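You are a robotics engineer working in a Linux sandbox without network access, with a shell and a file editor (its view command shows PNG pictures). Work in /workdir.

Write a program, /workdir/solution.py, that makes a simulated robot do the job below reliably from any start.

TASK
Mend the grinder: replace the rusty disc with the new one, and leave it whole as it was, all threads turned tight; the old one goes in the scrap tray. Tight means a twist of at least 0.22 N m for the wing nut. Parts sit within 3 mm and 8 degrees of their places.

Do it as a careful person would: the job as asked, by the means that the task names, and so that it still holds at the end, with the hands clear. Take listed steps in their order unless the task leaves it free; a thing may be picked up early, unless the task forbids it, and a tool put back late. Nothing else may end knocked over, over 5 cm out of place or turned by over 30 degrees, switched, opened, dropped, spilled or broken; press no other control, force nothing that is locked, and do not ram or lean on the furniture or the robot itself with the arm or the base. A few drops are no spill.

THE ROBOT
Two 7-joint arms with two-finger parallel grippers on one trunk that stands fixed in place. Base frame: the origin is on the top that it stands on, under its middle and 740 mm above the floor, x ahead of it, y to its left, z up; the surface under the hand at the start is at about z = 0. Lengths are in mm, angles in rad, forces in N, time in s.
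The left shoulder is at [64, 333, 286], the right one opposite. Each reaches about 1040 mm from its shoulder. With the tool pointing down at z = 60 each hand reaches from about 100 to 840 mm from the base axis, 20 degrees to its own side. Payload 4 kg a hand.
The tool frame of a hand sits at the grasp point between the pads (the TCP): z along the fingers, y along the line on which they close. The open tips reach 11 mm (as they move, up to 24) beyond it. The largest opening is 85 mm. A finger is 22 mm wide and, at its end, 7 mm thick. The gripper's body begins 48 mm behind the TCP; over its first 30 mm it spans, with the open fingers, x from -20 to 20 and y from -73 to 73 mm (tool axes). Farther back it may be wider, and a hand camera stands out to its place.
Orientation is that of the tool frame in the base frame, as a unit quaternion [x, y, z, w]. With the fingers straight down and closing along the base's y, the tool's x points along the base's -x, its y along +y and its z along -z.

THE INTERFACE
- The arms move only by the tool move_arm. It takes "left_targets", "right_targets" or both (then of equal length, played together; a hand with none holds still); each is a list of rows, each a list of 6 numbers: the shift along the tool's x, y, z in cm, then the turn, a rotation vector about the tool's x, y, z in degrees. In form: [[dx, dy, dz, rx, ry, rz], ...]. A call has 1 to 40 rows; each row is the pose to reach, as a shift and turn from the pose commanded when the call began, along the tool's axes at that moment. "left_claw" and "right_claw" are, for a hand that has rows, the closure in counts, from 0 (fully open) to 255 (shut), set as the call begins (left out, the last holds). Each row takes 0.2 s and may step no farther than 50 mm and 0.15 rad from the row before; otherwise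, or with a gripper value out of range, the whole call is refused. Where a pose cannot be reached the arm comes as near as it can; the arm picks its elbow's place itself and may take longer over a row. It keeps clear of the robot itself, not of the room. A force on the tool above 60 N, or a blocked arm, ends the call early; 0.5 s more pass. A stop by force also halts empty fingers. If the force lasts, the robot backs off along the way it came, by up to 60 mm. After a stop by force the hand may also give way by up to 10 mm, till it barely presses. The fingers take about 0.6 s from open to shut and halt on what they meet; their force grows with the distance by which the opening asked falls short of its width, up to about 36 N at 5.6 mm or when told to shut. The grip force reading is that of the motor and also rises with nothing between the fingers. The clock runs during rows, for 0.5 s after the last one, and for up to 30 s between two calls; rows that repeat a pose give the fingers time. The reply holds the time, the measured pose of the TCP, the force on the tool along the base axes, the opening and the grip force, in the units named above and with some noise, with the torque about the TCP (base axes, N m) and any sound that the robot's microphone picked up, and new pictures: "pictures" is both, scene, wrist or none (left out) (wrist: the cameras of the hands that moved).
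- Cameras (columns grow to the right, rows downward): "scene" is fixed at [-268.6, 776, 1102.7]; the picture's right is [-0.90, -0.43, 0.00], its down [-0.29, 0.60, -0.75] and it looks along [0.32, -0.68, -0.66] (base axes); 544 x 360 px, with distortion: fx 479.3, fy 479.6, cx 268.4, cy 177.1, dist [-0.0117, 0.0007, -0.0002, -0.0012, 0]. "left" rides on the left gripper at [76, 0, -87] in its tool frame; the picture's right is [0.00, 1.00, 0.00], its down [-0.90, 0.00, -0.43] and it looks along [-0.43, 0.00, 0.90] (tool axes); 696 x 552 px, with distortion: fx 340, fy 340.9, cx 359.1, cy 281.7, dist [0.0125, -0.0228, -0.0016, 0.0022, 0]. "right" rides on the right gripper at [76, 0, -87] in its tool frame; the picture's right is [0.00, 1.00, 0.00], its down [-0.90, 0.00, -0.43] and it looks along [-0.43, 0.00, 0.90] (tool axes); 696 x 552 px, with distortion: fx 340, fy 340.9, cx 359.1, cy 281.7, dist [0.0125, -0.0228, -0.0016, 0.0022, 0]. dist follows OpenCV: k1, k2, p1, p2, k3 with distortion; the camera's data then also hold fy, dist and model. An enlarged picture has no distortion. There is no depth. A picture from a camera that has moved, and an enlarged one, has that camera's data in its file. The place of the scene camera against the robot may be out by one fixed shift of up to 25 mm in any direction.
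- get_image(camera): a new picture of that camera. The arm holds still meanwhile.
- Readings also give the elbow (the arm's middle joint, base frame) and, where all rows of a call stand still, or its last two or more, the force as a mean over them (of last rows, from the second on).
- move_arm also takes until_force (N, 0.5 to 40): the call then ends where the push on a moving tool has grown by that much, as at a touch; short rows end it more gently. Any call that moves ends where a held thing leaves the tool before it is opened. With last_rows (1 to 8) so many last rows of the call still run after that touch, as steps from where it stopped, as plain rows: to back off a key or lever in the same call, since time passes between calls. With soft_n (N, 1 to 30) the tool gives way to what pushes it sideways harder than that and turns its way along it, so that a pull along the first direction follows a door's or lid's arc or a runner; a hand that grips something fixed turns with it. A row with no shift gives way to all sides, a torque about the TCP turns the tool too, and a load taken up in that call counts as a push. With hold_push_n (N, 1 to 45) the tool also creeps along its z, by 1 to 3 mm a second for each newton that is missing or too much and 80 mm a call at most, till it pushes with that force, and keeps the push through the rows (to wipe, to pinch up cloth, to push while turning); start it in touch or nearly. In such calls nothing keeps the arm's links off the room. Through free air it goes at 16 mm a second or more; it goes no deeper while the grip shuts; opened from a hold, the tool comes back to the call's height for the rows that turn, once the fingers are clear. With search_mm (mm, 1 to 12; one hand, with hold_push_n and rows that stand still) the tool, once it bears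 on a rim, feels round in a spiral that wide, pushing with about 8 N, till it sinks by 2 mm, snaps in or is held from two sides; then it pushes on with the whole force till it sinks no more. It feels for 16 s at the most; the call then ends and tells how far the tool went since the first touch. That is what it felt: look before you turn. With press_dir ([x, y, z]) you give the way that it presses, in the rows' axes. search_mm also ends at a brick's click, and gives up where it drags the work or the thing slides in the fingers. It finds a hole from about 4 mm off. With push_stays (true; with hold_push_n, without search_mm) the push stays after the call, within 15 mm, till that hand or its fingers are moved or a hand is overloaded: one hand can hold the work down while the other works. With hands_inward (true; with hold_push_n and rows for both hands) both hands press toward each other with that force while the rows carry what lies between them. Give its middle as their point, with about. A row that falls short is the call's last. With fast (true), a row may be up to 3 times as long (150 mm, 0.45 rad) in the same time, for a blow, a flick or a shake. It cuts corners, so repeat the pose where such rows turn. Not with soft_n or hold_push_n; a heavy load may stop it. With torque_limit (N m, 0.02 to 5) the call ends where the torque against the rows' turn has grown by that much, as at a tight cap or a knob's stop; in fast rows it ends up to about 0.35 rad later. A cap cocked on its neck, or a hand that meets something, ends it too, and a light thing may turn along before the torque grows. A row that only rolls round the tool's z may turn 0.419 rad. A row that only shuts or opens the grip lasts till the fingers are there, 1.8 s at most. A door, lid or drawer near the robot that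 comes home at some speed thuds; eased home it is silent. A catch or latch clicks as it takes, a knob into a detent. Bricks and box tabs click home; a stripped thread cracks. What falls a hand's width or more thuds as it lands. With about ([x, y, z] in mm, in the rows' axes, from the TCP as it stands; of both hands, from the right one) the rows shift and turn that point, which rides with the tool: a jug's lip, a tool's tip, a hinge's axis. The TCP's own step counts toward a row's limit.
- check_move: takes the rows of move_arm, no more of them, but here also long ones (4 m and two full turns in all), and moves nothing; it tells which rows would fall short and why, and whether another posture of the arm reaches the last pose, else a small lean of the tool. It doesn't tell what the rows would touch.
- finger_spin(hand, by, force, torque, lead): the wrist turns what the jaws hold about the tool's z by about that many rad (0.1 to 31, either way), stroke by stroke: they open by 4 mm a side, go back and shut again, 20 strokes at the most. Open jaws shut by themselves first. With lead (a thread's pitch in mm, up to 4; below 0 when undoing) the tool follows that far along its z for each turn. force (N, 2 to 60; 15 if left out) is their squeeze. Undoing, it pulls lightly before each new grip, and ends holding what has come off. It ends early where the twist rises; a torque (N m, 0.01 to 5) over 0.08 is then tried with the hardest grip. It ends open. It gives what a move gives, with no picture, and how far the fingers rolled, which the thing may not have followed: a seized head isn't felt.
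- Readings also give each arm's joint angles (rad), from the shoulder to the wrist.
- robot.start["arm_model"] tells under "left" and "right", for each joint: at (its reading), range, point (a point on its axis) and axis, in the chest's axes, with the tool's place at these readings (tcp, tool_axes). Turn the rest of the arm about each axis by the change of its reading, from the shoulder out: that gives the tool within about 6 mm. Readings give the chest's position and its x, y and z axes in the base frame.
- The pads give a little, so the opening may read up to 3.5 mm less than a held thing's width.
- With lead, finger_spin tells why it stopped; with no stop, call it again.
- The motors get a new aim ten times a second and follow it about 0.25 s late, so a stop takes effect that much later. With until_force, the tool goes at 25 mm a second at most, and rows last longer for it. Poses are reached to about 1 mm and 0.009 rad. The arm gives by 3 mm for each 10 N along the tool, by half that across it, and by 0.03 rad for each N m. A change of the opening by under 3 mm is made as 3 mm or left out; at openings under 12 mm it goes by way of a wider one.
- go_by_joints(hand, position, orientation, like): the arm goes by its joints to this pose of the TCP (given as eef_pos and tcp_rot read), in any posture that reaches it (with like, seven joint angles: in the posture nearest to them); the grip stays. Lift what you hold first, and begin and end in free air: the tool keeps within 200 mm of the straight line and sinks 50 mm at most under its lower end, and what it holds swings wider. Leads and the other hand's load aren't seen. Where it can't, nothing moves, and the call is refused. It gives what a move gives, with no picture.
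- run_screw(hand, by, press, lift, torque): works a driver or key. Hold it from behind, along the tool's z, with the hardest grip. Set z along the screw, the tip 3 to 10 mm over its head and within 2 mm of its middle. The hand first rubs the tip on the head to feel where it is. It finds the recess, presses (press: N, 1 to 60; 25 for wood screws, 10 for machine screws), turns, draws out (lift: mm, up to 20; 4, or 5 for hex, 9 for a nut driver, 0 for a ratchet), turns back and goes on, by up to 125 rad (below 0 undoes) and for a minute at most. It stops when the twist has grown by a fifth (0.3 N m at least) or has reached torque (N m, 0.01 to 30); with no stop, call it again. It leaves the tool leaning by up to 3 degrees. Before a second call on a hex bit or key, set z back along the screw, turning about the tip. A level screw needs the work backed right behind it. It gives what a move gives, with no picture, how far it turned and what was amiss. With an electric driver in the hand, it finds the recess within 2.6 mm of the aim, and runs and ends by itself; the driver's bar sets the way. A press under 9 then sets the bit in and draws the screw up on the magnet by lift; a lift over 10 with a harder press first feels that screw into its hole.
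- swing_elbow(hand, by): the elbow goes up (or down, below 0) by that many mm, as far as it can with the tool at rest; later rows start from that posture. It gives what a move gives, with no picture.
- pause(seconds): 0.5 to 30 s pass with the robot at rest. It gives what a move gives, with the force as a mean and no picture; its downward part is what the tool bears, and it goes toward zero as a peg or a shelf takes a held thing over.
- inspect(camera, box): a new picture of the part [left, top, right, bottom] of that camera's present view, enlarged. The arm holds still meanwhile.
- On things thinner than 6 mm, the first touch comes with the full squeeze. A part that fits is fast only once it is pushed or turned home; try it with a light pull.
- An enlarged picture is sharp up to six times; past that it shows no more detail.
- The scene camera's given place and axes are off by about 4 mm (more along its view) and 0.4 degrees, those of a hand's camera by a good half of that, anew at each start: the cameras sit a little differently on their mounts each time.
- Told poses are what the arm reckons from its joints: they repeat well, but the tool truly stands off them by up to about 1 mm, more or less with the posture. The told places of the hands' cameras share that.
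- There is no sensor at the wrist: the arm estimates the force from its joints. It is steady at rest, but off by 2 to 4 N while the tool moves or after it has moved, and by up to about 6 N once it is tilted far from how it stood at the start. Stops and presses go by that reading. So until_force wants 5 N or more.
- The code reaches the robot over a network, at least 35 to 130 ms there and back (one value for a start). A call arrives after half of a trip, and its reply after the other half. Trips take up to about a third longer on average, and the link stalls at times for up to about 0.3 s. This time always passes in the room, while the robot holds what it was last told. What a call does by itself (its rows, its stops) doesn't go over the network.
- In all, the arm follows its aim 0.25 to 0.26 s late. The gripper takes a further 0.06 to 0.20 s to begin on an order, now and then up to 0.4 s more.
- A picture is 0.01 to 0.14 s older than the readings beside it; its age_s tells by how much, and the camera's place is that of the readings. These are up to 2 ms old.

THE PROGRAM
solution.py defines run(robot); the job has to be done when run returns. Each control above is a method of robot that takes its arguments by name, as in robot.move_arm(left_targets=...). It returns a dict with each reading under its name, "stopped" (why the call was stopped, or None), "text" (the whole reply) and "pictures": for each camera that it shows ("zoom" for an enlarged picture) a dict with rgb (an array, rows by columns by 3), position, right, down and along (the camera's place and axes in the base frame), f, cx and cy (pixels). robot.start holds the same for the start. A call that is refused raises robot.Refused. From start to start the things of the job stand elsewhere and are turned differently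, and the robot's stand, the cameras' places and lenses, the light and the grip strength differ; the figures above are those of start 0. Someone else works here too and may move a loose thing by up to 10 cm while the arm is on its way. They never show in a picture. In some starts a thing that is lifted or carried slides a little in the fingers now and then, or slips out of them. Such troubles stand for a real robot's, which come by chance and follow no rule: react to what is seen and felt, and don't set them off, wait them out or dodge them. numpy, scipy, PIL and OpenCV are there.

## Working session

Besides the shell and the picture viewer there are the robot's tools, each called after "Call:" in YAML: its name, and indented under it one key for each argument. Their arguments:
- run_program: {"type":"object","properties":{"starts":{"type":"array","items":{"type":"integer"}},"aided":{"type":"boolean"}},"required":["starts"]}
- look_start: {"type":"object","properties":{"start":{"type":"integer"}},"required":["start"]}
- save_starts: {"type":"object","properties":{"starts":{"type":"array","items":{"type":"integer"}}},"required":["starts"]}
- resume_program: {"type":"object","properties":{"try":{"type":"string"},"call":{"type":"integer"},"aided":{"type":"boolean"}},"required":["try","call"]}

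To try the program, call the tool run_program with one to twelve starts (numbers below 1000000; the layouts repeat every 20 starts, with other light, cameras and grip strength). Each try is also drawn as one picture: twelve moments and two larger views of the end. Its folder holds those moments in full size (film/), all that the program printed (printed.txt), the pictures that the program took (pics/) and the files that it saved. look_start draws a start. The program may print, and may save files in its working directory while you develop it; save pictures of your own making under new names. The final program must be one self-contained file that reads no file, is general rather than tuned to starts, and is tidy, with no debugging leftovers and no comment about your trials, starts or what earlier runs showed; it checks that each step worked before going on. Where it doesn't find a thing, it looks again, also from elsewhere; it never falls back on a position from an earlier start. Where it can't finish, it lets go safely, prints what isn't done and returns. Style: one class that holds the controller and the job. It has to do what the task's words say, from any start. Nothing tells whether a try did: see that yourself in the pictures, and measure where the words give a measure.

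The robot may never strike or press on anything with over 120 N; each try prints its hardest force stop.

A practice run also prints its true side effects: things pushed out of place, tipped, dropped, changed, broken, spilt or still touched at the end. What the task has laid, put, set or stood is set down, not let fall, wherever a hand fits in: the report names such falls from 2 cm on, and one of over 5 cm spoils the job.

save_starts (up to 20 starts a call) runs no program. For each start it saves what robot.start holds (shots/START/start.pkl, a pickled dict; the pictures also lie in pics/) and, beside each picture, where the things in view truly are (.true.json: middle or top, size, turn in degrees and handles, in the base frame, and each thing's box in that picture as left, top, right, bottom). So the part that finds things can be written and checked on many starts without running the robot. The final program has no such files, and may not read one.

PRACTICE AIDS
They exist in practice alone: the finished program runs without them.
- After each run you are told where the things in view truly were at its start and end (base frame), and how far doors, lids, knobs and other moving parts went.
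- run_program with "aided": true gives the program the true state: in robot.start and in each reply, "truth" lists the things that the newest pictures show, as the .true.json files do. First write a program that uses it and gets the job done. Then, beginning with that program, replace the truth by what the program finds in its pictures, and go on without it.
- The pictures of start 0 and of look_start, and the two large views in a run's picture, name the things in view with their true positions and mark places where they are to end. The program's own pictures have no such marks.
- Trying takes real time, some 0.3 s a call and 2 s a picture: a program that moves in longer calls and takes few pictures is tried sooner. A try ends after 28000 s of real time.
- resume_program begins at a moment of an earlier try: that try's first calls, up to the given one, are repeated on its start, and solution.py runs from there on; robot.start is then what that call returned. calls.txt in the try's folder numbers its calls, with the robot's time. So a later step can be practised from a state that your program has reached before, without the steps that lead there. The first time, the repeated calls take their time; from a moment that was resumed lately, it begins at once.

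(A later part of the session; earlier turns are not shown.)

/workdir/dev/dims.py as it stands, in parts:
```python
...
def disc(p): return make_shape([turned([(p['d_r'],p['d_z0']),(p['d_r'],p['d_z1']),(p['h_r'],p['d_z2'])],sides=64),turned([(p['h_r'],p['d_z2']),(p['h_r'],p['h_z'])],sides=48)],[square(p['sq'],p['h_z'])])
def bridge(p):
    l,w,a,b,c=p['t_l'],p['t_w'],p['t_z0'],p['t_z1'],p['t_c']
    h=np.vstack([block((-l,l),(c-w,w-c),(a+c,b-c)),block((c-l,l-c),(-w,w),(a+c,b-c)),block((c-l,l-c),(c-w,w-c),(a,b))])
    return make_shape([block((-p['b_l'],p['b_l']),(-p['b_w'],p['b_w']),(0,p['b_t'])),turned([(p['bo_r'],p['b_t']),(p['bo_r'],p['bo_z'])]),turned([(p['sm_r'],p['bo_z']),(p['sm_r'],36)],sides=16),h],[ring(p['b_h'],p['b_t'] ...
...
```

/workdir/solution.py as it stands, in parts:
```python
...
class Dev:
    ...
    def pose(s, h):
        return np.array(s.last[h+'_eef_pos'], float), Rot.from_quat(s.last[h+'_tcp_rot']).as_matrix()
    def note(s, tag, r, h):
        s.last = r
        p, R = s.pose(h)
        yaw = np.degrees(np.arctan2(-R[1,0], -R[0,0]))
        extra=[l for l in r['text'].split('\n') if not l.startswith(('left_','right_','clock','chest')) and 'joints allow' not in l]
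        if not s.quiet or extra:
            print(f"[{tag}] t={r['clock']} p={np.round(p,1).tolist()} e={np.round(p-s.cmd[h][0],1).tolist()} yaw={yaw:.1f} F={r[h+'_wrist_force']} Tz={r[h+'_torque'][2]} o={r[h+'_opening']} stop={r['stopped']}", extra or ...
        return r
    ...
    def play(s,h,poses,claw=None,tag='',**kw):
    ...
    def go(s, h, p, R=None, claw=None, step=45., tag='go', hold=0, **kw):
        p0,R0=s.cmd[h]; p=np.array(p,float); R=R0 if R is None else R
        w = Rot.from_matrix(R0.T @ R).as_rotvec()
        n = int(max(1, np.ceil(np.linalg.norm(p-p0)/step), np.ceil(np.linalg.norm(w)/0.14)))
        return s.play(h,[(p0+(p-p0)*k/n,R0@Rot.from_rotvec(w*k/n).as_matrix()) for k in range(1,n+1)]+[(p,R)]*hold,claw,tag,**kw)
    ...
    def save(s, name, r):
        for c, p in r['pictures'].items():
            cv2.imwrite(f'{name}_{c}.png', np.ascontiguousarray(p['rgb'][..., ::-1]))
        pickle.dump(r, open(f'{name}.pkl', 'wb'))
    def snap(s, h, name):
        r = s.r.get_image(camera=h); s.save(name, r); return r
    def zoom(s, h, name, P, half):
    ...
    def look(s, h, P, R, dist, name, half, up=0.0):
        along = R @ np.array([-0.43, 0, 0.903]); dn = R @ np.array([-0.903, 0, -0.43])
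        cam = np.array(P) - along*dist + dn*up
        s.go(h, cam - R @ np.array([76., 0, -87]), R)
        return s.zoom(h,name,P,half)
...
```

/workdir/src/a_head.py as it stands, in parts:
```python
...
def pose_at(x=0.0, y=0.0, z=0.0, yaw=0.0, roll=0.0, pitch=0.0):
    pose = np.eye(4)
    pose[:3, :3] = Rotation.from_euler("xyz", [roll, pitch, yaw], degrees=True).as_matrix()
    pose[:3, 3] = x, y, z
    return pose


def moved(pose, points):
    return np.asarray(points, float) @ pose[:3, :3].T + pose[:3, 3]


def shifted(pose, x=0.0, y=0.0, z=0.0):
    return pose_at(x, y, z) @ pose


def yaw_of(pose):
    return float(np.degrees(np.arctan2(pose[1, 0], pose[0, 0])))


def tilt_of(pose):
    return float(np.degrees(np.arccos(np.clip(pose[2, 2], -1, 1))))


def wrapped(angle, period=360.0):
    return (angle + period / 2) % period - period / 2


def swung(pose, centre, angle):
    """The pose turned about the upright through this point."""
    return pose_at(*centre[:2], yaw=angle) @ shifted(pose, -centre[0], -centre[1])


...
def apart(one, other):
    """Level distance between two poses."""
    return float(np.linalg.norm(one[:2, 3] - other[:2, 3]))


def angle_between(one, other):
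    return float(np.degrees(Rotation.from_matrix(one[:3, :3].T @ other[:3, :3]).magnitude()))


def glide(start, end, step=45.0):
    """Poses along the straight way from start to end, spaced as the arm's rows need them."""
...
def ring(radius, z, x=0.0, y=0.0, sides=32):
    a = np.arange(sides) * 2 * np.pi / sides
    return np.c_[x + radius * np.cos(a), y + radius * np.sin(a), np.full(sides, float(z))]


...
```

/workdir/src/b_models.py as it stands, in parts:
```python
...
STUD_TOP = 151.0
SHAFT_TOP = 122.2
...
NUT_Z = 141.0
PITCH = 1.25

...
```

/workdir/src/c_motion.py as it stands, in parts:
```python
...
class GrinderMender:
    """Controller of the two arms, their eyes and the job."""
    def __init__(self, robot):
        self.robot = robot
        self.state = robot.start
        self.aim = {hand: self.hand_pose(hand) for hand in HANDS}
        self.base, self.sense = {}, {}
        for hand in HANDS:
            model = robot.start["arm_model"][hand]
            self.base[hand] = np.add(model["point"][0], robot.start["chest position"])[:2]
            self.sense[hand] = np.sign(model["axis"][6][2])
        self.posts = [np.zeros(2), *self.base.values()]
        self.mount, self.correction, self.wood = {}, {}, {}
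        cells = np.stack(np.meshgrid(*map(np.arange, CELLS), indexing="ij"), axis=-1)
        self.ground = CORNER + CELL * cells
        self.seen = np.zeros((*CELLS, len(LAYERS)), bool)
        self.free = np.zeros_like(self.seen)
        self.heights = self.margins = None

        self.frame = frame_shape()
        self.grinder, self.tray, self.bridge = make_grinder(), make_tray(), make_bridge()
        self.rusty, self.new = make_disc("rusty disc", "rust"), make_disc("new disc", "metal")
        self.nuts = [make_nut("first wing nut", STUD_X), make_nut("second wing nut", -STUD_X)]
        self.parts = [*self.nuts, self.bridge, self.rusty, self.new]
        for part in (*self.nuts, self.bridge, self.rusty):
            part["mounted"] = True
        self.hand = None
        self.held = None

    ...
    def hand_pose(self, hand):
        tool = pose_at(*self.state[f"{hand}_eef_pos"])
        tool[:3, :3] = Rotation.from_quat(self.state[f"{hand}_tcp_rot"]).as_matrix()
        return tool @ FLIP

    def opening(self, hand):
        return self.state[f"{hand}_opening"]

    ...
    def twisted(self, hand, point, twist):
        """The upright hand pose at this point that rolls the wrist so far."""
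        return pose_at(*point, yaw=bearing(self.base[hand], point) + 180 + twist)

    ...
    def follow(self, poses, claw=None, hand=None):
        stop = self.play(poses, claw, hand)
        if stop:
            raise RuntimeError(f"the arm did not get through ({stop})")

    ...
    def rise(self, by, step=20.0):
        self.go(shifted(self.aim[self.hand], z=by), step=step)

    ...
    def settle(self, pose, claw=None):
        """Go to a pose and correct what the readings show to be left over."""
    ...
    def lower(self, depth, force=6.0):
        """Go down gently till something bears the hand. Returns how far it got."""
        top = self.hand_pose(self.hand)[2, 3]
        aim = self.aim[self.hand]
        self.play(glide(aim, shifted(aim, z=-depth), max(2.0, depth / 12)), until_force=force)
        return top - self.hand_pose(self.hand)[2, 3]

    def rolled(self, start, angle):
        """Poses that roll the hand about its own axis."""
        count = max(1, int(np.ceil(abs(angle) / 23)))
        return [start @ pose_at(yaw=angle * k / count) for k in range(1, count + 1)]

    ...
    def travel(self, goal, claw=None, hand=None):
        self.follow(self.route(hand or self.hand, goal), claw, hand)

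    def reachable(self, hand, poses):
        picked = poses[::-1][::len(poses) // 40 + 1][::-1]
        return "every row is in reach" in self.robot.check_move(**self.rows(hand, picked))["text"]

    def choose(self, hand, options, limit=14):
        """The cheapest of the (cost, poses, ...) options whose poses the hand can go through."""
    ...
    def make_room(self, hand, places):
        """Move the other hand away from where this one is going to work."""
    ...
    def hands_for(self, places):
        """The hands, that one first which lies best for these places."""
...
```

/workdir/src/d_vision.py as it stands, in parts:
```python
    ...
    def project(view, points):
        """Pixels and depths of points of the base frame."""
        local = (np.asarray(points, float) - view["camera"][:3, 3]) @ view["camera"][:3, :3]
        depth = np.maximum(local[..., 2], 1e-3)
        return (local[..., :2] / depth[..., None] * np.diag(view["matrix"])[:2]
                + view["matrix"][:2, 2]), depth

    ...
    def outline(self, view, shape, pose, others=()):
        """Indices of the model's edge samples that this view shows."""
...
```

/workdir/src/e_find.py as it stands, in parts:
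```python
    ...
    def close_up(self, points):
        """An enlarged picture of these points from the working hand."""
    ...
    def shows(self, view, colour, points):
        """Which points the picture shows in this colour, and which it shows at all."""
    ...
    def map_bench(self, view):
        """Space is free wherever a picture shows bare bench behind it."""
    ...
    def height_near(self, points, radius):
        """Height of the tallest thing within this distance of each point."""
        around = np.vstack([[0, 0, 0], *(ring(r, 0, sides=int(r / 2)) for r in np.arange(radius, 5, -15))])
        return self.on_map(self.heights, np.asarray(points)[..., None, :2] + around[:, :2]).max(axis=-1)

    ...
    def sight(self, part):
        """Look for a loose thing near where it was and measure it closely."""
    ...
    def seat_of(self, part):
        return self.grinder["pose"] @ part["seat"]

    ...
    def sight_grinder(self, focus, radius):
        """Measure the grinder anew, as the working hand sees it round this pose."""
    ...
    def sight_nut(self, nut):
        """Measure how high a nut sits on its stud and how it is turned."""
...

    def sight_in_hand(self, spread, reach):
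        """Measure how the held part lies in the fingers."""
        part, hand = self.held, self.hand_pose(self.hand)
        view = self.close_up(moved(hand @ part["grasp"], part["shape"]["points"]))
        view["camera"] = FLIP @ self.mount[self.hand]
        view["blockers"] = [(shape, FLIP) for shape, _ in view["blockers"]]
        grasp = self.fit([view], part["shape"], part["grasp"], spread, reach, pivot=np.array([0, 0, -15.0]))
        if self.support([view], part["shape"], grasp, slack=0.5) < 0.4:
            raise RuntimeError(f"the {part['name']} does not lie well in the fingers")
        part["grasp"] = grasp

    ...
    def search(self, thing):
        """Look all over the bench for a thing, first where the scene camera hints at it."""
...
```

```bash
cd /workdir && cat > src/f_job.py <<'E'
    # ------------------------------------------------------------ taking and setting down

    def grips(self, part, pose):
        """(cost, hand pose) for the ways to hold a part that stands at this pose."""
        yaws = np.arange(0, 360, 30 if part["period"] == 90 else 180)
        return [(0.0, pose @ pose_at(z=part["grip"], yaw=yaw)) for yaw in yaws]

    def hover(self, pose):
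        return shifted(pose, z=85)

    def approach(self, part, goal):
        """Bring a hand that reaches both the part and the goal over the part; returns its grip."""
        places = [part["pose"][:2, 3], goal[:2, 3]]
        fallback = None
        for hand in self.hands_for(places):
            self.make_room(hand, places)
            options = [(cost, [self.hover(pose), pose]) for cost, pose in self.grips(part, part["pose"])]
            option = self.choose(hand, options)
            if option:
                fallback = fallback or (hand, option)
                ends = [(0.0, [self.hover(pose), pose]) for pose in
                        (self.twisted(hand, goal[:3, 3] + [0, 0, part["grip"]], twist) for twist in (-90, 0, 90))]
                if self.choose(hand, ends):
                    fallback = hand, option
                    break
        if fallback is None:
            raise RuntimeError(f"neither hand reaches the {part['name']}")
        self.hand, (_, (hover, grip)) = fallback
        self.make_room(self.hand, places)
        self.travel(hover, OPEN)
        return np.linalg.inv(part["pose"]) @ grip

    def take(self, part, goal):
        """Pick a part up from the grinder or the bench."""
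        for _ in range(4):
            grip = self.approach(part, goal)
            before = part["pose"]
            if part["mounted"]:
                self.sight_grinder(part["pose"], part["radius"] + 10)
                part["pose"] = self.seat_of(part)
            elif not self.sight(part):
                self.search(part)
                continue
            if apart(before, part["pose"]) < 25 and (part["period"] == 90 or angle_between(before, part["pose"]) < 20):
                break
        else:
            raise RuntimeError(f"the {part['name']} is not where it was")
        if part["period"] == 90:
            grip = pose_at(z=part["grip"], yaw=yaw_of(self.aim[self.hand]) - yaw_of(part["pose"]))
        target = part["pose"] @ grip
        self.settle(shifted(target, z=30), AJAR)
        view = self.close_up(moved(part["pose"], part["shape"]["points"]))
        pose = self.fit([view], part["shape"], part["pose"], (1.5, 1.5, 0.2, 0.1, 0.1, 2), 3)
        if self.support([view], part["shape"], pose, slack=0.5) < 0.4:
            raise RuntimeError(f"the {part['name']} is not where it was")
        part["pose"], target = pose, pose_at(*pose[:3, 3], yaw_of(pose)) @ grip
        self.settle(shifted(target, z=30))
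        self.lower(self.hand_pose(self.hand)[2, 3] - target[2, 3], force=10)
        if self.hand_pose(self.hand)[2, 3] > target[2, 3] + 3:
            raise RuntimeError(f"the fingers met something over the {part['name']}")
        self.settle(target)
        self.close_on(part)
        self.sight_in_hand((1.5, 1.0, 0.3, 0.2, 0.2, 3), 3)
        part["mounted"] = False
        self.rise(30, step=6)

    def close_on(self, part):
        self.grip(SHUT)
        if abs(self.opening(self.hand) - part["width"]) > 3:
            raise RuntimeError(f"the fingers did not close on the {part['name']}")
        self.held = part
        part["grasp"] = np.linalg.inv(self.hand_pose(self.hand)) @ part["pose"]
        part["grasp"][1, 3] = 0.0

    def check_grasp(self):
        self.sight_in_hand((3, 0.5, 3, 1, 8, 8), 6)

    def holding_at(self, pose):
        """The hand pose that puts the held part at this pose."""
        return pose @ np.linalg.inv(self.held["grasp"])

    def release(self):
        """Open where the held part rests and draw the hand up."""
        part = self.held
        pose = self.hand_pose(self.hand) @ part["grasp"]
        part["pose"], self.held = pose_at(*pose[:3, 3], yaw_of(pose)), None
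        self.grip(AJAR)
        self.rise(85)

    def set_down(self, pose):
        """Lower the held part onto a level surface and let go once that bears it."""
        self.check_grasp()
        self.go(self.holding_at(shifted(pose, z=12)))
        for force in (6, 9):
            gap = (self.hand_pose(self.hand) @ self.held["grasp"])[2, 3] - pose[2, 3]
            gap -= self.lower(gap + 5, force)
            if gap < 2.5:
                return self.release()
        raise RuntimeError(f"something is in the way of the {self.held['name']}")

    def free_places(self, part):
        """(cost, hand poses, part pose) for the spots on the bench where the held part can wait."""
        points = self.ground[::2, ::2][self.margins[::2, ::2] > 130]
        costs = np.linalg.norm(points - self.aim[self.hand][:2, 3], axis=1)
        reach = np.linalg.norm(points - self.base[self.hand], axis=1)
        good = (reach > 270) & (reach < 700) & (points[:, 0] > 120)
        for post in self.posts:
            good &= np.linalg.norm(points - post, axis=1) > 200
        for thing in (self.grinder, self.tray, *self.parts):
            if thing is not part and not thing["mounted"]:
                gap = np.linalg.norm(points - thing["pose"][:2, 3], axis=1) - thing["radius"] - part["radius"]
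                good &= gap > 25
                costs += 2 * np.maximum(0, 70 - gap)
        points, costs = points[good], costs[good]
        good = self.height_near(points, part["radius"] + 25) == 0
        points, costs = points[good], costs[good]
        costs += np.maximum(0, self.height_near(points, 120) - 70)
        options = []
        while len(points) and len(options) < 48:
            point, cost = points[costs.argmin()], costs.min()
            for twist in np.arange(-140, 141, 40):
                yaw = yaw_of(self.twisted(self.hand, (*point, 0), twist) @ part["grasp"])
                pose = pose_at(*point, 0, yaw)
                options.append((cost, [self.hover(self.holding_at(pose)), self.holding_at(pose)], pose))
            far = np.linalg.norm(points - point, axis=1) > 50
            points, costs = points[far], costs[far]
        return options

    def lay_aside(self):
        """Stand the held part on a free spot of the bench."""
        part = self.held
        for _ in range(4):
            options = self.free_places(part)
            if options:
                self.make_room(self.hand, [self.aim[self.hand][:2, 3], options[0][2][:2, 3]])
            option = self.choose(self.hand, options)
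            if option is None:
                break
            _, (hover, _), pose = option
            self.travel(hover)
            view = self.look(self.hand)
            spot = moved(pose, np.vstack([ring(r, 0) for r in np.arange(5, part["radius"] + 20, 5)]))
            bare, shown = self.shows(view, "wood", spot)
            if np.sum(shown & ~bare) < 0.05 * shown.sum():
                return self.set_down(pose)
            self.free[np.linalg.norm(self.ground - spot[shown & ~bare, :2].mean(axis=0), axis=2) < 50, :2] = False
            self.map_bench(view)
        raise RuntimeError(f"there is no free spot for the {part['name']}")

    # ------------------------------------------------------------ fitting

    def bring_over_seat(self, options, top):
        """Carry the held part to just over what it has to slide onto, all measured anew.

        options are (cost, the part's pose on the grinder, further hand poses to be in reach).
        """
        part = self.held
        choices = []
        for cost, seat, further in options:
            end = self.holding_at(self.grinder["pose"] @ seat)
            peek = moved(pose_at(yaw=yaw_of(end)), part["peek"])
            choices.append((cost, [shifted(end, *peek), shifted(end, z=part["peek"][2]), end, *further], seat))
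        self.make_room(self.hand, [self.aim[self.hand][:2, 3], self.seat_of(part)[:2, 3]])
        choice = self.choose(self.hand, choices)
        if choice is None:
            raise RuntimeError(f"this hand cannot fit the {part['name']}")
        _, (peek, *_), seat = choice
        self.travel(peek)
        self.sight_grinder(self.seat_of(part), max(45, part["radius"] + 35))
        self.check_grasp()
        pose = self.grinder["pose"] @ seat
        self.go(self.holding_at(shifted(pose, z=part["peek"][2])))
        over = shifted(pose, z=top + 4 - part["seat"][2, 3])
        self.settle(self.holding_at(over))
        self.check_grasp()
        self.settle(self.holding_at(over))
        return pose

    def held_foot(self):
        """Height of the held part's foot as the grinder has it."""
        return (self.hand_pose(self.hand) @ self.held["grasp"])[2, 3] - self.grinder["pose"][2, 3]

    def slide_on(self, level, force):
        """Lower the held part to this level, feeling for the opening if it stands on a rim."""
        self.lower(self.held_foot() - level + 4, force)
        if self.held_foot() > level + 2:
            self.lower(self.held_foot() - level + 4, force + 4)
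        if self.held_foot() > level + 2:
            self.play([self.aim[self.hand]] * 5, hold_push_n=10, search_mm=4)
            self.lower(self.held_foot() - level + 4, force)
        if self.held_foot() > level + 2:
            raise RuntimeError(f"the {self.held['name']} does not go down onto its seat")

    def mount_part(self, part):
        """Put the new disc on the shaft or the bridge on the studs."""
        if not part["mounted"]:
            self.take(part, self.seat_of(part))
            turns = np.arange(0, 360, part["period"])
            options = [(150.0 * (part is self.bridge and turn > 0), part["seat"] @ pose_at(yaw=turn), [])
                       for turn in turns]
            self.bring_over_seat(options, STUD_TOP if part is self.bridge else SHAFT_TOP)
            self.slide_on(part["seat"][2, 3], 12)
            self.release()
            part["mounted"] = True
        self.confirm_seated(part)

    def confirm_seated(self, part):
        view = self.sight_grinder(self.seat_of(part), part["radius"] + 35)
        seat = self.seat_of(part)
        pose = self.fit([view], part["shape"], seat, (0.7, 0.7, 3, 2, 2, 3), 4)
        if (self.support([view], part["shape"], pose, slack=0.5) < 0.45 or tilt_of(pose) > 3
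                or np.linalg.norm(pose[:3, 3] - seat[:3, 3]) > 2.5):
            raise RuntimeError(f"the {part['name']} does not sit in its place")
        part["pose"] = seat

    # ------------------------------------------------------------ the wing nuts

    def stroke_ranges(self, hand, nut):
        """(cost, poses, first yaw) for the half turns in which a hand could work this nut."""
        point = self.seat_of(nut)[:3, 3] + [0, 0, nut["grip"]]
        options = []
        for spare, middles in ((30, (0, -25, 25, -50, 50)), (0, (0, -40, 40, -75, 75))):
            for middle in middles:
                start = self.twisted(hand, point, middle - 90 - spare)
                poses = [self.hover(start), start, *self.rolled(start, 180 + 2 * spare)]
                options.append((abs(middle) + 100 * (not spare), poses, yaw_of(start) + spare))
        return options

    def come_to_nut(self, nut):
        """Set the open fingers round a nut on its stud. Returns the yaw where the strokes' range begins."""
        place = self.seat_of(nut)[:2, 3]
        for hand in self.hands_for([place]):
            self.make_room(hand, [place])
            option = self.choose(hand, self.stroke_ranges(hand, nut))
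            if option:
                break
        else:
            raise RuntimeError(f"neither hand can turn the {nut['name']}")
        self.hand, first = hand, option[2]

        def grip():
            return pose_at(*nut["pose"][:2, 3], nut["pose"][2, 3] + nut["grip"],
                           first + (yaw_of(nut["pose"]) - first) % 180)

        self.travel(self.hover(grip()), OPEN)
        self.sight_nut(nut)
        self.travel(shifted(grip(), z=35), AJAR)
        self.sight_nut(nut)
        self.travel(shifted(grip(), z=35))
        self.lower(self.hand_pose(hand)[2, 3] - grip()[2, 3], force=10)
        if self.hand_pose(hand)[2, 3] > grip()[2, 3] + 3:
            raise RuntimeError(f"the fingers met something over the {nut['name']}")
        return first

    def regrip(self, nut, angle):
        """Open, roll the hand by this angle round the nut and shut it again."""
        aim = self.aim[self.hand]
        start = pose_at(*nut["pose"][:2, 3], nut["pose"][2, 3] + nut["grip"], yaw_of(aim))
        if angle:
            self.follow([aim] * 4 + glide(aim, start) + self.rolled(start, angle), AJAR)
        self.settle(start @ pose_at(yaw=angle))
        self.grip(SHUT)
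        if abs(self.opening(self.hand) - nut["width"]) > 3:
            raise RuntimeError(f"the fingers did not close on the {nut['name']}")

    def comes_off(self):
        """Try with a light pull whether the thread has let go of the gripped nut."""
        before = self.hand_pose(self.hand)[2, 3]
        self.rise(3.5, step=2)
        if self.hand_pose(self.hand)[2, 3] > before + 1.5:
            return True
        self.rise(-3.5)
        return False

    def unscrew(self, nut):
        """Turn a nut off its stud; it ends in the hand."""
        first = self.come_to_nut(nut)
        self.regrip(nut, 0)
        for _ in range(22):
            angle = 180 - wrapped(yaw_of(self.aim[self.hand]) - first - 90) - 90
            self.follow(self.rolled(self.aim[self.hand], angle))
            nut["pose"] = shifted(nut["pose"] @ pose_at(yaw=angle), z=PITCH * angle / 360)
            if nut["pose"][2, 3] > STUD_TOP - 5 and self.comes_off():
                self.held, nut["mounted"] = nut, False
                nut["grasp"] = pose_at(z=-nut["grip"] - 0.5)
                self.rise(25, step=6)
                return self.sight_in_hand((1.5, 0.5, 2, 1, 3, 15), 6)
            self.regrip(nut, -180)
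        raise RuntimeError(f"the {nut['name']} does not come off")

    def start_nut(self, nut):
        """Set a nut on its stud and turn it till the thread holds it. Returns the strokes' first yaw."""
        self.take(nut, self.seat_of(nut))
        options, firsts = [], {}
        for cost, poses, first in self.stroke_ranges(self.hand, nut):
            yaw = first + 180 + yaw_of(nut["grasp"]) - yaw_of(self.grinder["pose"])
            seat = nut["seat"] @ pose_at(yaw=yaw)
            options.append((cost, seat, self.rolled(self.holding_at(self.grinder["pose"] @ seat), -200)))
        pose = self.bring_over_seat(options, STUD_TOP)
        first = yaw_of(self.aim[self.hand]) - 180
        self.slide_on(STUD_TOP - 2.8, 6)
        start = self.aim[self.hand]
        stop = self.play([shifted(swung(start, pose[:2, 3], -180 * share), z=-1.2 * share)
                          for share in np.arange(1, 24) / 23], torque_limit=0.6)
        if stop or self.comes_off():
            raise RuntimeError(f"the {nut['name']} did not take the thread")
        nut["pose"] = pose_at(*pose[:2, 3], self.held_foot() + self.grinder["pose"][2, 3], yaw_of(pose) - 180)
        nut["mounted"], self.held = True, None
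        return first

    def turning_torque(self):
        return self.state[f"{self.hand}_torque"][2]

    def fasten(self, nut):
        """Run a nut down its stud and turn it tight."""
        first = self.come_to_nut(nut) if nut["mounted"] else self.start_nut(nut)
        for _ in range(24):
            left = wrapped(yaw_of(self.aim[self.hand]) - first - 90) + 90
            self.regrip(nut, 180 if left < 30 else 0)
            left += 180 * (left < 30)
            start = self.aim[self.hand]
            stop = self.play(self.rolled(start, -left), torque_limit=0.5)
            angle = left - wrapped(yaw_of(self.aim[self.hand]) - first - 90) - 90
            nut["pose"] = pose_at(*nut["pose"][:2, 3], max(self.seat_of(nut)[2, 3], nut["pose"][2, 3] - PITCH * angle / 360),
                                  yaw_of(self.aim[self.hand]))
            if stop and self.tighten(left - angle + 25):
                break
        else:
            raise RuntimeError(f"the {nut['name']} does not get tight")
        nut["pose"] = self.seat_of(nut)
        self.rise(50)
        self.sight_nut(nut)
        if abs(nut["pose"][2, 3] - self.seat_of(nut)[2, 3]) > 2:
            raise RuntimeError(f"the {nut['name']} is stuck before its seat")

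    def tighten(self, room):
        """Turn on in small steps. True if the twist, felt as the fingers let go, was enough."""
        for _ in range(int(room // 7)):
            self.play(self.rolled(self.aim[self.hand], -7) * 2)
            if self.turning_torque() > 0.8:
                break
        loaded = self.turning_torque()
        self.grip(AJAR)
        return loaded - self.turning_torque() > 0.5

    # ------------------------------------------------------------ the job

    def remove_nut(self, nut):
        if nut["mounted"]:
            self.unscrew(nut)
            self.lay_aside()

    def remove_bridge(self, bridge):
        if bridge["mounted"]:
            self.take(bridge, bridge["pose"])
            self.lay_aside()

    def scrap(self, disc):
        """Set the old disc down in the middle of the tray."""
        self.take(disc, self.tray["pose"])
        for _ in range(4):
            before = self.tray["pose"]
            options = []
            for twist in np.arange(-150, 151, 30):
                yaw = yaw_of(self.twisted(self.hand, before[:3, 3], twist) @ disc["grasp"])
                end = self.holding_at(pose_at(*before[:2, 3], TRAY_FLOOR, yaw))
                options.append((0.0, [self.hover(end) @ pose_at(x=45), self.hover(end), end], yaw))
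            self.make_room(self.hand, [self.aim[self.hand][:2, 3], before[:2, 3]])
            option = self.choose(self.hand, options)
            if option is None:
                raise RuntimeError("this hand does not reach the tray")
            self.travel(option[1][0])
            if not self.sight(self.tray):
                self.search(self.tray)
            elif apart(before, self.tray["pose"]) < 25:
                pose = pose_at(*self.tray["pose"][:2, 3], TRAY_FLOOR, option[2])
                self.go(self.hover(self.holding_at(pose)))
                return self.set_down(pose)
        raise RuntimeError("the tray is not where it was")

    def let_go(self):
        """After a mishap: stand what is held on the bench, open the hand and draw it up."""
        if self.hand is None:
            return
        if self.held:
            self.rise(max(0.0, 170 - self.held_foot()))
            self.lay_aside()
        else:
            self.grip(AJAR if self.opening(self.hand) < 70 else OPEN)
            self.rise(60)

    def attempt(self, step, *arguments):
        for last in [False] * 4 + [True]:
            try:
                return step(*arguments)
            except (RuntimeError, self.robot.Refused) as trouble:
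                print(f"{trouble}")
                self.let_go()
                if last:
                    raise

    def run(self):
        steps = [("find the things", self.survey),
                 *[(f"take off the {nut['name']}", self.remove_nut, nut) for nut in self.nuts],
                 ("take off the bridge", self.remove_bridge, self.bridge),
                 ("put the rusty disc in the tray", self.scrap, self.rusty),
                 ("put the new disc on the shaft", self.mount_part, self.new),
                 ("put the bridge back", self.mount_part, self.bridge),
                 *[(f"turn the {nut['name']} tight", self.fasten, nut) for nut in self.nuts]]
        try:
            while steps:
                self.attempt(*steps[0][1:])
                steps.pop(0)
            self.rise(100)
            print("The grinder is mended.")
        except (RuntimeError, self.robot.Refused):
            print("Not done: " + "; ".join(step[0] for step in steps) + ".")


def run(robot):
    GrinderMender(robot).run()
E
sed -i 's/^PITCH = 1.25/PITCH = 1.25\nTRAY_FLOOR = 4.0/' src/b_models.py
cat > dev/trace.py <<'E'


# ======================= development trace (not part of the final program) =======================
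import pickle, time, traceback, os
np.set_printoptions(precision=1, suppress=True, linewidth=250)
LOG = open("log.txt", "w")
def six(T):
    e = Rotation.from_matrix(T[:3, :3]).as_euler("xyz", degrees=True)
    return "(%.1f %.1f %.1f | r%.1f p%.1f y%.1f)" % (*T[:3, 3], *e)
def log(*a):
    print(*a, file=LOG, flush=True)

class Spy:
    def __init__(s, robot):
        s.r = robot; s.start = robot.start; s.Refused = robot.Refused; s.n = 0; s.truth = {}; s.clock = 0
    def __getattr__(s, name):
        f = getattr(s.r, name)
        def call(**k):
            s.n += 1
            try:
                r = f(**k)
            except s.Refused as e:
                log("   REFUSED", name, e); raise
            s.clock = r.get("clock", s.clock)
            if r.get("pictures") and r.get("truth") is not None:
                s.truth = r["truth"]
            if name == "check_move":
                if "every row is in reach" not in r["text"]:
                    log(f"   #{s.n} check", list(k)[0], len(list(k.values())[0]), r["text"][:260].replace("\n", " "))
            elif name in ("get_image", "inspect"):
                s.pic = list(r["pictures"].values())[0]
            else:
                h = "left" if "left_targets" in k or k.get("hand") == "left" else "right"
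                extra = [l for l in r["text"].split("\n") if not l.startswith(("left_", "right_", "clock", "chest")) and "joints allow" not in l]
                T = pose_at(*r[h + "_eef_pos"]); T[:3, :3] = Rotation.from_quat(r[h + "_tcp_rot"]).as_matrix()
                opts = {a: b for a, b in k.items() if not a.endswith("targets")}
                log(f"   #{s.n} t{r['clock']} {h[0]} {len(k.get(h + '_targets', []))} {opts or ''} {six(T @ FLIP)} F{r[h + '_wrist_force']} Tz{r[h + '_torque'][2]} o{r[h + '_opening']} j7 {r[h + '_joint angles'][6]:.2f} el{np.round(r[h + '_elbow']).astype(int).tolist()}", " / ".join(extra)[:330])
            return r
        return call

class Traced(GrinderMender):
    count = 0
    def dump(self, tag, view, things):
        im = np.clip(view["rgb"][..., ::-1], 0, 255).astype(np.uint8).copy()
        for i, (sh, po) in enumerate(things):
            idx = self.outline(view, sh, po, [t for j, t in enumerate(things) if j != i])
            for q in self.project(view, moved(po, sh["points"][idx]))[0]:
                cv2.circle(im, (int(q[0] * 16), int(q[1] * 16)), 14, [(0, 255, 0), (255, 0, 255), (0, 255, 255)][i % 3], -1, cv2.LINE_AA, 4)
        cv2.imwrite(f"v{self.robot.n:04d}_{tag}.jpg", im, [cv2.IMWRITE_JPEG_QUALITY, 80])
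    def make_view(self, picture, hand=None):
        view = super().make_view(picture, hand)
        pickle.dump((picture, hand, self.state and {k: v for k, v in self.state.items() if k not in ("pictures", "arm_model")}, self.mount, self.correction), open(f"p{self.robot.n:04d}.pkl", "wb")) if SAVE else None
        self.view = view
        return view
    def support(self, views, shape, pose, others=(), slack=0.35):
        value = super().support(views, shape, pose, others, slack)
        if slack == 0.5:
            self.count += 1
            log(f"      #{self.robot.n} support {value:.2f} at {six(pose)}")
            self.dump(str(self.count), views[0], [(shape, pose)])
        return value
    def spot(self, view, part, *a, **k):
        q, p = super().spot(view, part, *a, **k)[:2]
        log(f"      #{self.robot.n} spot {part['name']} {q:.2f}", six(p) if p is not None else None)
        return q, p
    def truth_line(self):
        return "; ".join(f"{t['name']} {t['centre']} y{t['yaw']} t{t['tilt']} {t['foot_top_z']}" for t in self.robot.truth if "centre" in t)

def wrap(name):
    def method(self, *a, **k):
        log(f"{name} t{self.robot.clock} #{self.robot.n}", *[x["name"] if isinstance(x, dict) and "name" in x else six(x) if isinstance(x, np.ndarray) and x.shape == (4, 4) else "" for x in a])
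        try:
            r = getattr(GrinderMender, name)(self, *a, **k)
        except RuntimeError as e:
            log(f"!! {name}: {e}"); raise
        if name.startswith(("sight", "survey", "confirm")) and self.robot.truth:
            log("      truth", self.truth_line())
        if name == "survey":
            log("      found", [(t["name"], six(t["pose"]), round(t["quality"], 2)) for t in (self.grinder, self.new, self.tray)])
            log("      mounts", {h: six(m) for h, m in self.mount.items()})
            pickle.dump((self.heights, self.margins), open("map.pkl", "wb"))
        if name == "sight_in_hand":
            log("      held at", six(self.hand_pose(self.hand) @ self.held["grasp"]))
        return r
    setattr(Traced, name, method)
for name in TRACED:
    if hasattr(GrinderMender, name): wrap(name)

def run(robot):
    t = time.time()
    m = Traced(Spy(robot))
    try:
        m.run()
    except Exception:
        log(traceback.format_exc()); print(traceback.format_exc()[-700:])
    print("t", m.robot.clock, "calls", m.robot.n, "real", round(time.time() - t))
E
cat > dev/build.sh <<'E'
#!/bin/bash
# build.sh [final]
cd /workdir
cat src/*.py > solution.py
if [ "$1" != final ]; then
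cat >> solution.py <<X

SAVE = ${SAVE:-False}
TRACED = "survey search sight sight_grinder sight_nut sight_in_hand take approach lay_aside set_down release bring_over_seat slide_on mount_part confirm_seated come_to_nut unscrew start_nut fasten tighten scrap let_go remove_nut remove_bridge stand_up recover find_lost".split()
X
cat dev/trace.py >> solution.py
fi
python3 -c "import ast;ast.parse(open('solution.py').read())" && wc -l solution.py
E
chmod +x dev/build.sh; SAVE=True dev/build.sh; python3 -m pyflakes solution.py 2>/dev/null | head
```

```text
1433 solution.py
```

Call:
run_program:
  starts: [1,10]
  aided: true

```text
start 1: the program ran to its end; ended at 381 s after 261 calls; force stops 0; side effects: mill nut1 is still touched; picture: runs/008_start1/film.png
truly, at the start (base frame, mm): new disc middle [299.0, -436.0, 14.0], turned -5.0 degrees; pressure bridge middle [260.0, -200.0, 153.0], turned -90.0 degrees; wing nut middle [260.0, -128.0, 152.0], turned -90.0 degrees; wing nut middle [260.0, -272.0, 152.0], turned -90.0 degrees; rusty disc middle [260.0, -200.0, 114.0], turned -90.0 degrees; scrap tray top [181.0, 36.0, 4.0], turned -57.0 degrees; scrubbing brush middle [610.0, 103.0, 42.0], turned -84.0 degrees; leaflet middle [527.0, -554.0, 133.0], turned -93.0 degrees
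truly, at the end (base frame, mm): new disc middle [299.0, -436.0, 14.0], turned -5.0 degrees; pressure bridge middle [260.0, -200.0, 153.0], turned -90.0 degrees; wing nut middle [401.0, 20.0, 11.0], turned 20.0 degrees; wing nut middle [260.0, -271.0, 188.0], turned 57.0 degrees; rusty disc middle [260.0, -200.0, 114.0], turned -90.0 degrees; scrap tray middle [181.0, 36.0, 20.0], turned -57.0 degrees; leaflet middle [527.0, -554.0, 133.0], turned -93.0 degrees
there is no free spot for the second wing nut
Not done: take off the second wing nut; take off the bridge; put the rusty disc in the tray; put the new disc on the shaft; put the bridge back; turn the first wing nut tight; turn the second wing nut tight.
t 378.9 calls 261 real 382

start 10: the program ran to its end; ended at 380 s after 257 calls; force stops 0; side effects: mill bridge is still touched; picture: runs/008_start10/film.png
truly, at the start (base frame, mm): new disc middle [536.0, -207.0, 14.0], turned 148.0 degrees; pressure bridge middle [361.0, -134.0, 153.0], turned -45.0 degrees; wing nut middle [310.0, -83.0, 152.0], turned -45.0 degrees; wing nut middle [412.0, -185.0, 152.0], turned -45.0 degrees; rusty disc middle [361.0, -134.0, 114.0], turned -45.0 degrees; scrap tray top [194.0, 39.0, 4.0], turned -18.0 degrees; leaflet middle [738.0, -102.0, 133.0], turned -41.0 degrees
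truly, at the end (base frame, mm): new disc middle [536.0, -207.0, 14.0], turned 148.0 degrees; pressure bridge middle [360.0, -134.0, 192.0], turned -45.0 degrees; wing nut middle [450.0, 53.0, 7.0], turned -122.0 degrees; wing nut middle [379.0, -321.0, 11.0], turned -1.0 degrees; rusty disc middle [361.0, -134.0, 114.0], turned -45.0 degrees; scrap tray top [194.0, 39.0, 4.0], turned -18.0 degrees; scrap tray middle [194.0, 39.0, 20.0], turned -18.0 degrees; leaflet middle [738.0, -102.0, 133.0], turned -41.0 degrees; scrubbing brush middle [393.0, 327.0, 42.0], turned -39.0 degrees
the first wing nut slipped out of the fingers
there is no free spot for the bridge
Not done: take off the bridge; put the rusty disc in the tray; put the new disc on the shaft; put the bridge back; turn the first wing nut tight; turn the second wing nut tight.
t 380.4 calls 257 real 410
```

```bash
cd /workdir; ls runs | tail -3; cut -c1-260 runs/008_start10/log.txt | grep -v "truth" | sed -n '1,62p'
```

```text
006_start9
008_start1
008_start10
survey t0 #0
   #6 t3.0 l 4  (459.0 -0.8 418.3 | r0.2 p-0.1 y86.7) F[-1.3, 0.4, 1.2] Tz0.03 o85.1 j7 1.03 el[212, 174, 646] 
   #9 t6.1 l 6  (459.3 -1.1 418.5 | r0.2 p-0.1 y-143.9) F[-0.6, 0.4, 1.3] Tz0.1 o85.1 j7 -1.07 el[190, 132, 634] 
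   #12 t7.8 r 4  (364.4 -280.7 362.3 | r-0.2 p0.1 y-73.2) F[-0.5, 0.4, -0.9] Tz0.13 o85.1 j7 1.41 el[87, -426, 695] 
   #15 t11.2 r 7  (363.5 -280.4 363.0 | r-0.1 p-0.1 y136.5) F[0.7, 0.1, -0.3] Tz0.09 o85.1 j7 -0.93 el[57, -342, 706] 
      #16 spot grinder 0.68 (360.4 -134.2 0.0 | r-0.1 p-0.0 y134.7)
      #16 spot new disc 0.72 (535.9 -208.5 -0.7 | r0.0 p0.1 y-26.0)
      #16 spot scrap tray 0.00 None
      #16 spot grinder 0.44 (361.1 -133.8 0.1 | r0.0 p-0.0 y135.0)
      #16 spot new disc 0.82 (536.1 -206.6 -0.3 | r-0.0 p0.1 y-26.7)
      #16 spot scrap tray 0.13 (271.6 7.9 -0.0 | r-0.1 p0.0 y155.3)
      #16 spot grinder 0.71 (359.7 -133.6 0.2 | r-0.1 p0.0 y134.8)
      #16 spot new disc 0.46 (534.8 -208.3 -0.2 | r-0.1 p-0.0 y1.1)
      #16 spot scrap tray 0.49 (194.2 40.4 -0.1 | r0.2 p0.0 y161.7)
      #16 spot grinder 0.31 (359.3 -134.1 0.3 | r-0.1 p0.0 y134.5)
      #16 spot new disc 0.70 (534.1 -208.9 -0.7 | r0.1 p0.1 y-26.1)
      #16 spot scrap tray 0.47 (193.0 41.3 -0.9 | r0.1 p0.0 y162.7)
      #16 spot grinder 0.64 (361.3 -134.0 0.2 | r-0.1 p-0.0 y135.2)
      #16 spot new disc 0.79 (537.2 -205.9 -0.7 | r-0.0 p0.1 y-29.1)
      #16 spot scrap tray 0.00 None
      #16 spot grinder 0.57 (362.1 -134.0 -0.4 | r-0.1 p0.1 y135.0)
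      #16 spot new disc 0.77 (537.8 -206.7 -0.9 | r-0.1 p0.0 y-30.1)
      #16 spot scrap tray 0.51 (196.6 38.9 -0.4 | r0.4 p0.0 y161.7)
      found [('grinder', '(359.7 -133.6 0.2 | r-0.1 p0.0 y134.8)', np.float64(0.71)), ('new disc', '(536.1 -206.6 -0.3 | r-0.0 p0.1 y-26.7)', np.float64(0.82)), ('scrap tray', '(196.6 38.9 -0.4 | r0.4 p0.0 y161.7)', np.float64(0.51))]
      mounts {'left': '(74.7 -1.6 -85.2 | r-25.3 p0.2 y90.0)', 'right': '(76.5 1.3 -87.5 | r-25.5 p0.1 y90.1)'}
remove_nut t11.2 #16 first wing nut
unscrew t11.2 #16 first wing nut
come_to_nut t11.2 #16 first wing nut
   #18 t16.4 r 7  (336.5 -490.2 420.3 | r0.1 p0.1 y96.5) F[-0.3, 1.5, -1.4] Tz0.14 o85.1 j7 -0.93 el[63, -337, 707] 
   #19 check left_targets 21 left hand would fall short: row 12, 13, 14, 15, 16, 17 (row 12: joint 6, 7 at its end (1 is at the shoulder); short by 2.0 mm and 0.681 rad; another posture of the arm reaches the last pose)
   #20 check left_targets 39 left hand would fall short: row 23, 24, 25, 26, 27, 28, 29 (row 23: joint 6, 7 at its end (1 is at the shoulder); short by 2.0 mm and 0.855 rad; another posture of the arm reaches the last pose)
   #21 check left_targets 23 left hand would fall short: row 12, 13, 14, 15, 18 (row 12: joint 6, 7 at its end (1 is at the shoulder); short by 3.0 mm and 0.768 rad; another posture of the arm reaches the last pose)
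   #23 t20.2 l 14 {'left_claw': 0} (309.1 -82.5 251.7 | r-0.3 p0.0 y134.8) F[-1.4, 1.1, 1.1] Tz0.17 o85.1 j7 -0.04 el[111, 142, 659] 
sight_nut t20.2 #23 first wing nut
sight_grinder t20.2 #23 (308.8 -82.6 141.2 | r-0.1 p0.0 y134.8) 
      #24 support 0.98 at (358.6 -133.9 -0.6 | r-0.0 p-0.0 y134.7)
      #24 support 0.91 at (307.7 -82.6 139.2 | r-0.2 p0.0 y134.5)
   #25 t22.8 l 8 {'left_claw': 90} (307.6 -82.3 199.4 | r-0.2 p-0.2 y134.4) F[0.7, 1.1, 1.3] Tz0.09 o55.1 j7 0.00 el[114, 122, 647] 
sight_nut t22.8 #25 first wing nut
sight_grinder t22.8 #25 (307.9 -82.8 140.4 | r0.0 p0.0 y134.7) 
      #26 support 0.99 at (359.1 -134.4 -0.6 | r0.0 p0.0 y134.7)
      #26 support 0.87 at (308.4 -83.2 140.4 | r0.2 p-0.0 y134.9)
   #27 t25.5 l 9  (308.6 -83.7 201.2 | r-0.2 p-0.2 y135.0) F[-0.6, 1.2, 2.0] Tz0.13 o55.1 j7 -0.01 el[115, 122, 647] 
   #28 t28.5 l 12 {'until_force': 10} (308.2 -83.6 166.3 | r-0.2 p-0.2 y134.9) F[-0.2, 2.4, 2.0] Tz0.18 o55.1 j7 0.01 el[121, 108, 638] 
   #29 t29.3 l 1  (308.1 -83.6 166.7 | r-0.2 p-0.2 y134.9) F[-0.3, 2.5, 2.0] Tz0.18 o55.1 j7 0.01 el[121, 108, 638] 
   #30 t30.1 l 1  (308.8 -82.7 166.3 | r0.4 p0.2 y135.0) F[0.3, 1.5, 1.5] Tz0.09 o55.1 j7 0.02 el[122, 111, 640] 
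   #31 t30.9 l 1  (308.3 -83.0 166.5 | r-0.2 p-0.2 y135.0) F[-2.1, 1.0, 2.2] Tz0.01 o55.1 j7 0.01 el[121, 109, 639] 
   #32 t31.7 l 1  (307.9 -83.0 166.3 | r-0.1 p0.3 y134.8) F[-1.4, 1.2, 2.6] Tz0.04 o55.1 j7 0.01 el[120, 110, 640] 
   #33 t33.1 l 1 {'left_claw': 255} (309.1 -83.4 166.4 | r-0.2 p0.3 y135.0) F[0.2, 3.5, 3.3] Tz0.03 o16.7 j7 0.01 el[120, 110, 639] 
   #34 t35.5 l 6  (308.8 -83.3 166.7 | r0.3 p-0.1 y-98.8) F[2.2, 7.0, 2.9] Tz-0.1 o15.6 j7 -1.61 el[1, -19, 514] 
   #35 t40.6 l 13 {'left_claw': 90} (308.9 -82.4 167.3 | r-0.1 p-0.1 y81.1) F[-0.1, 2.6, 1.0] Tz-0.02 o55.1 j7 0.19 el[303, 204, 606] 
   #36 t41.5 l 1  (308.3 -83.3 167.2 | r-0.1 p-0.1 y81.0) F[-0.8, 1.5, -0.1] Tz-0.01 o55.1 j7 0.19 el[302, 203, 606] 
   #37 t42.6 l 1 {'left_claw': 255} (309.3 -83.3 167.4 | r-0.2 p-0.1 y81.1) F[2.2, 0.5, 0.4] Tz-0.02 o15.6 j7 0.19 el[302, 203, 606] 
   #38 t45.6 l 8  (309.0 -83.2 167.5 | r0.2 p0.0 y-98.8) F[3.2, 2.8, -0.3] Tz0.07 o15.6 j7 -1.61 el[2, -19, 515] 
   #39 t50.3 l 13 {'left_claw': 90} (308.3 -83.1 167.6 | r0.1 p0.2 y80.9) F[0.3, 0.3, 0.8] Tz-0.02 o55.1 j7 0.20 el[304, 205, 605] 
   #40 t51.0 l 1  (308.4 -83.1 167.5 | r0.2 p0.1 y81.2) F[0.3, 0.5, 1.4] Tz-0.02 o55.1 j7 0.20 el[303, 204, 605] 
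   #41 t52.5 l 1 {'left_claw': 255} (309.5 -83.3 167.8 | r0.1 p0.2 y81.2) F[3.0, -0.4, 0.9] Tz0.03 o15.6 j7 0.20 el[303, 205, 605] 
   #42 t55.5 l 8  (309.0 -83.3 167.9 | r0.2 p0.0 y-98.8) F[2.2, 1.7, 1.4] Tz-0.01 o15.6 j7 -1.62 el[3, -18, 515] 
   #43 t60.2 l 13 {'left_claw': 90} (309.3 -82.9 167.6 | r0.3 p0.0 y80.8) F[1.0, 2.1, 2.3] Tz0.04 o55.1 j7 0.20 el[305, 204, 604] 
   #44 t61.1 l 1  (309.0 -83.4 167.9 | r0.3 p0.0 y81.0) F[0.9, 1.9, 2.4] Tz0.04 o55.1 j7 0.20 el[304, 204, 605] 
   #45 t61.9 l 1  (308.0 -83.4 168.8 | r-0.4 p0.0 y81.0) F[-1.4, 1.4, 1.2] Tz0.0 o55.1 j7 0.19 el[301, 204, 607] 
   #46 t62.6 l 1  (308.1 -82.8 167.4 | r0.3 p0.0 y81.0) F[-1.0, 1.2, 1.5] Tz0.12 o55.1 j7 0.20 el[304, 204, 605] 
```

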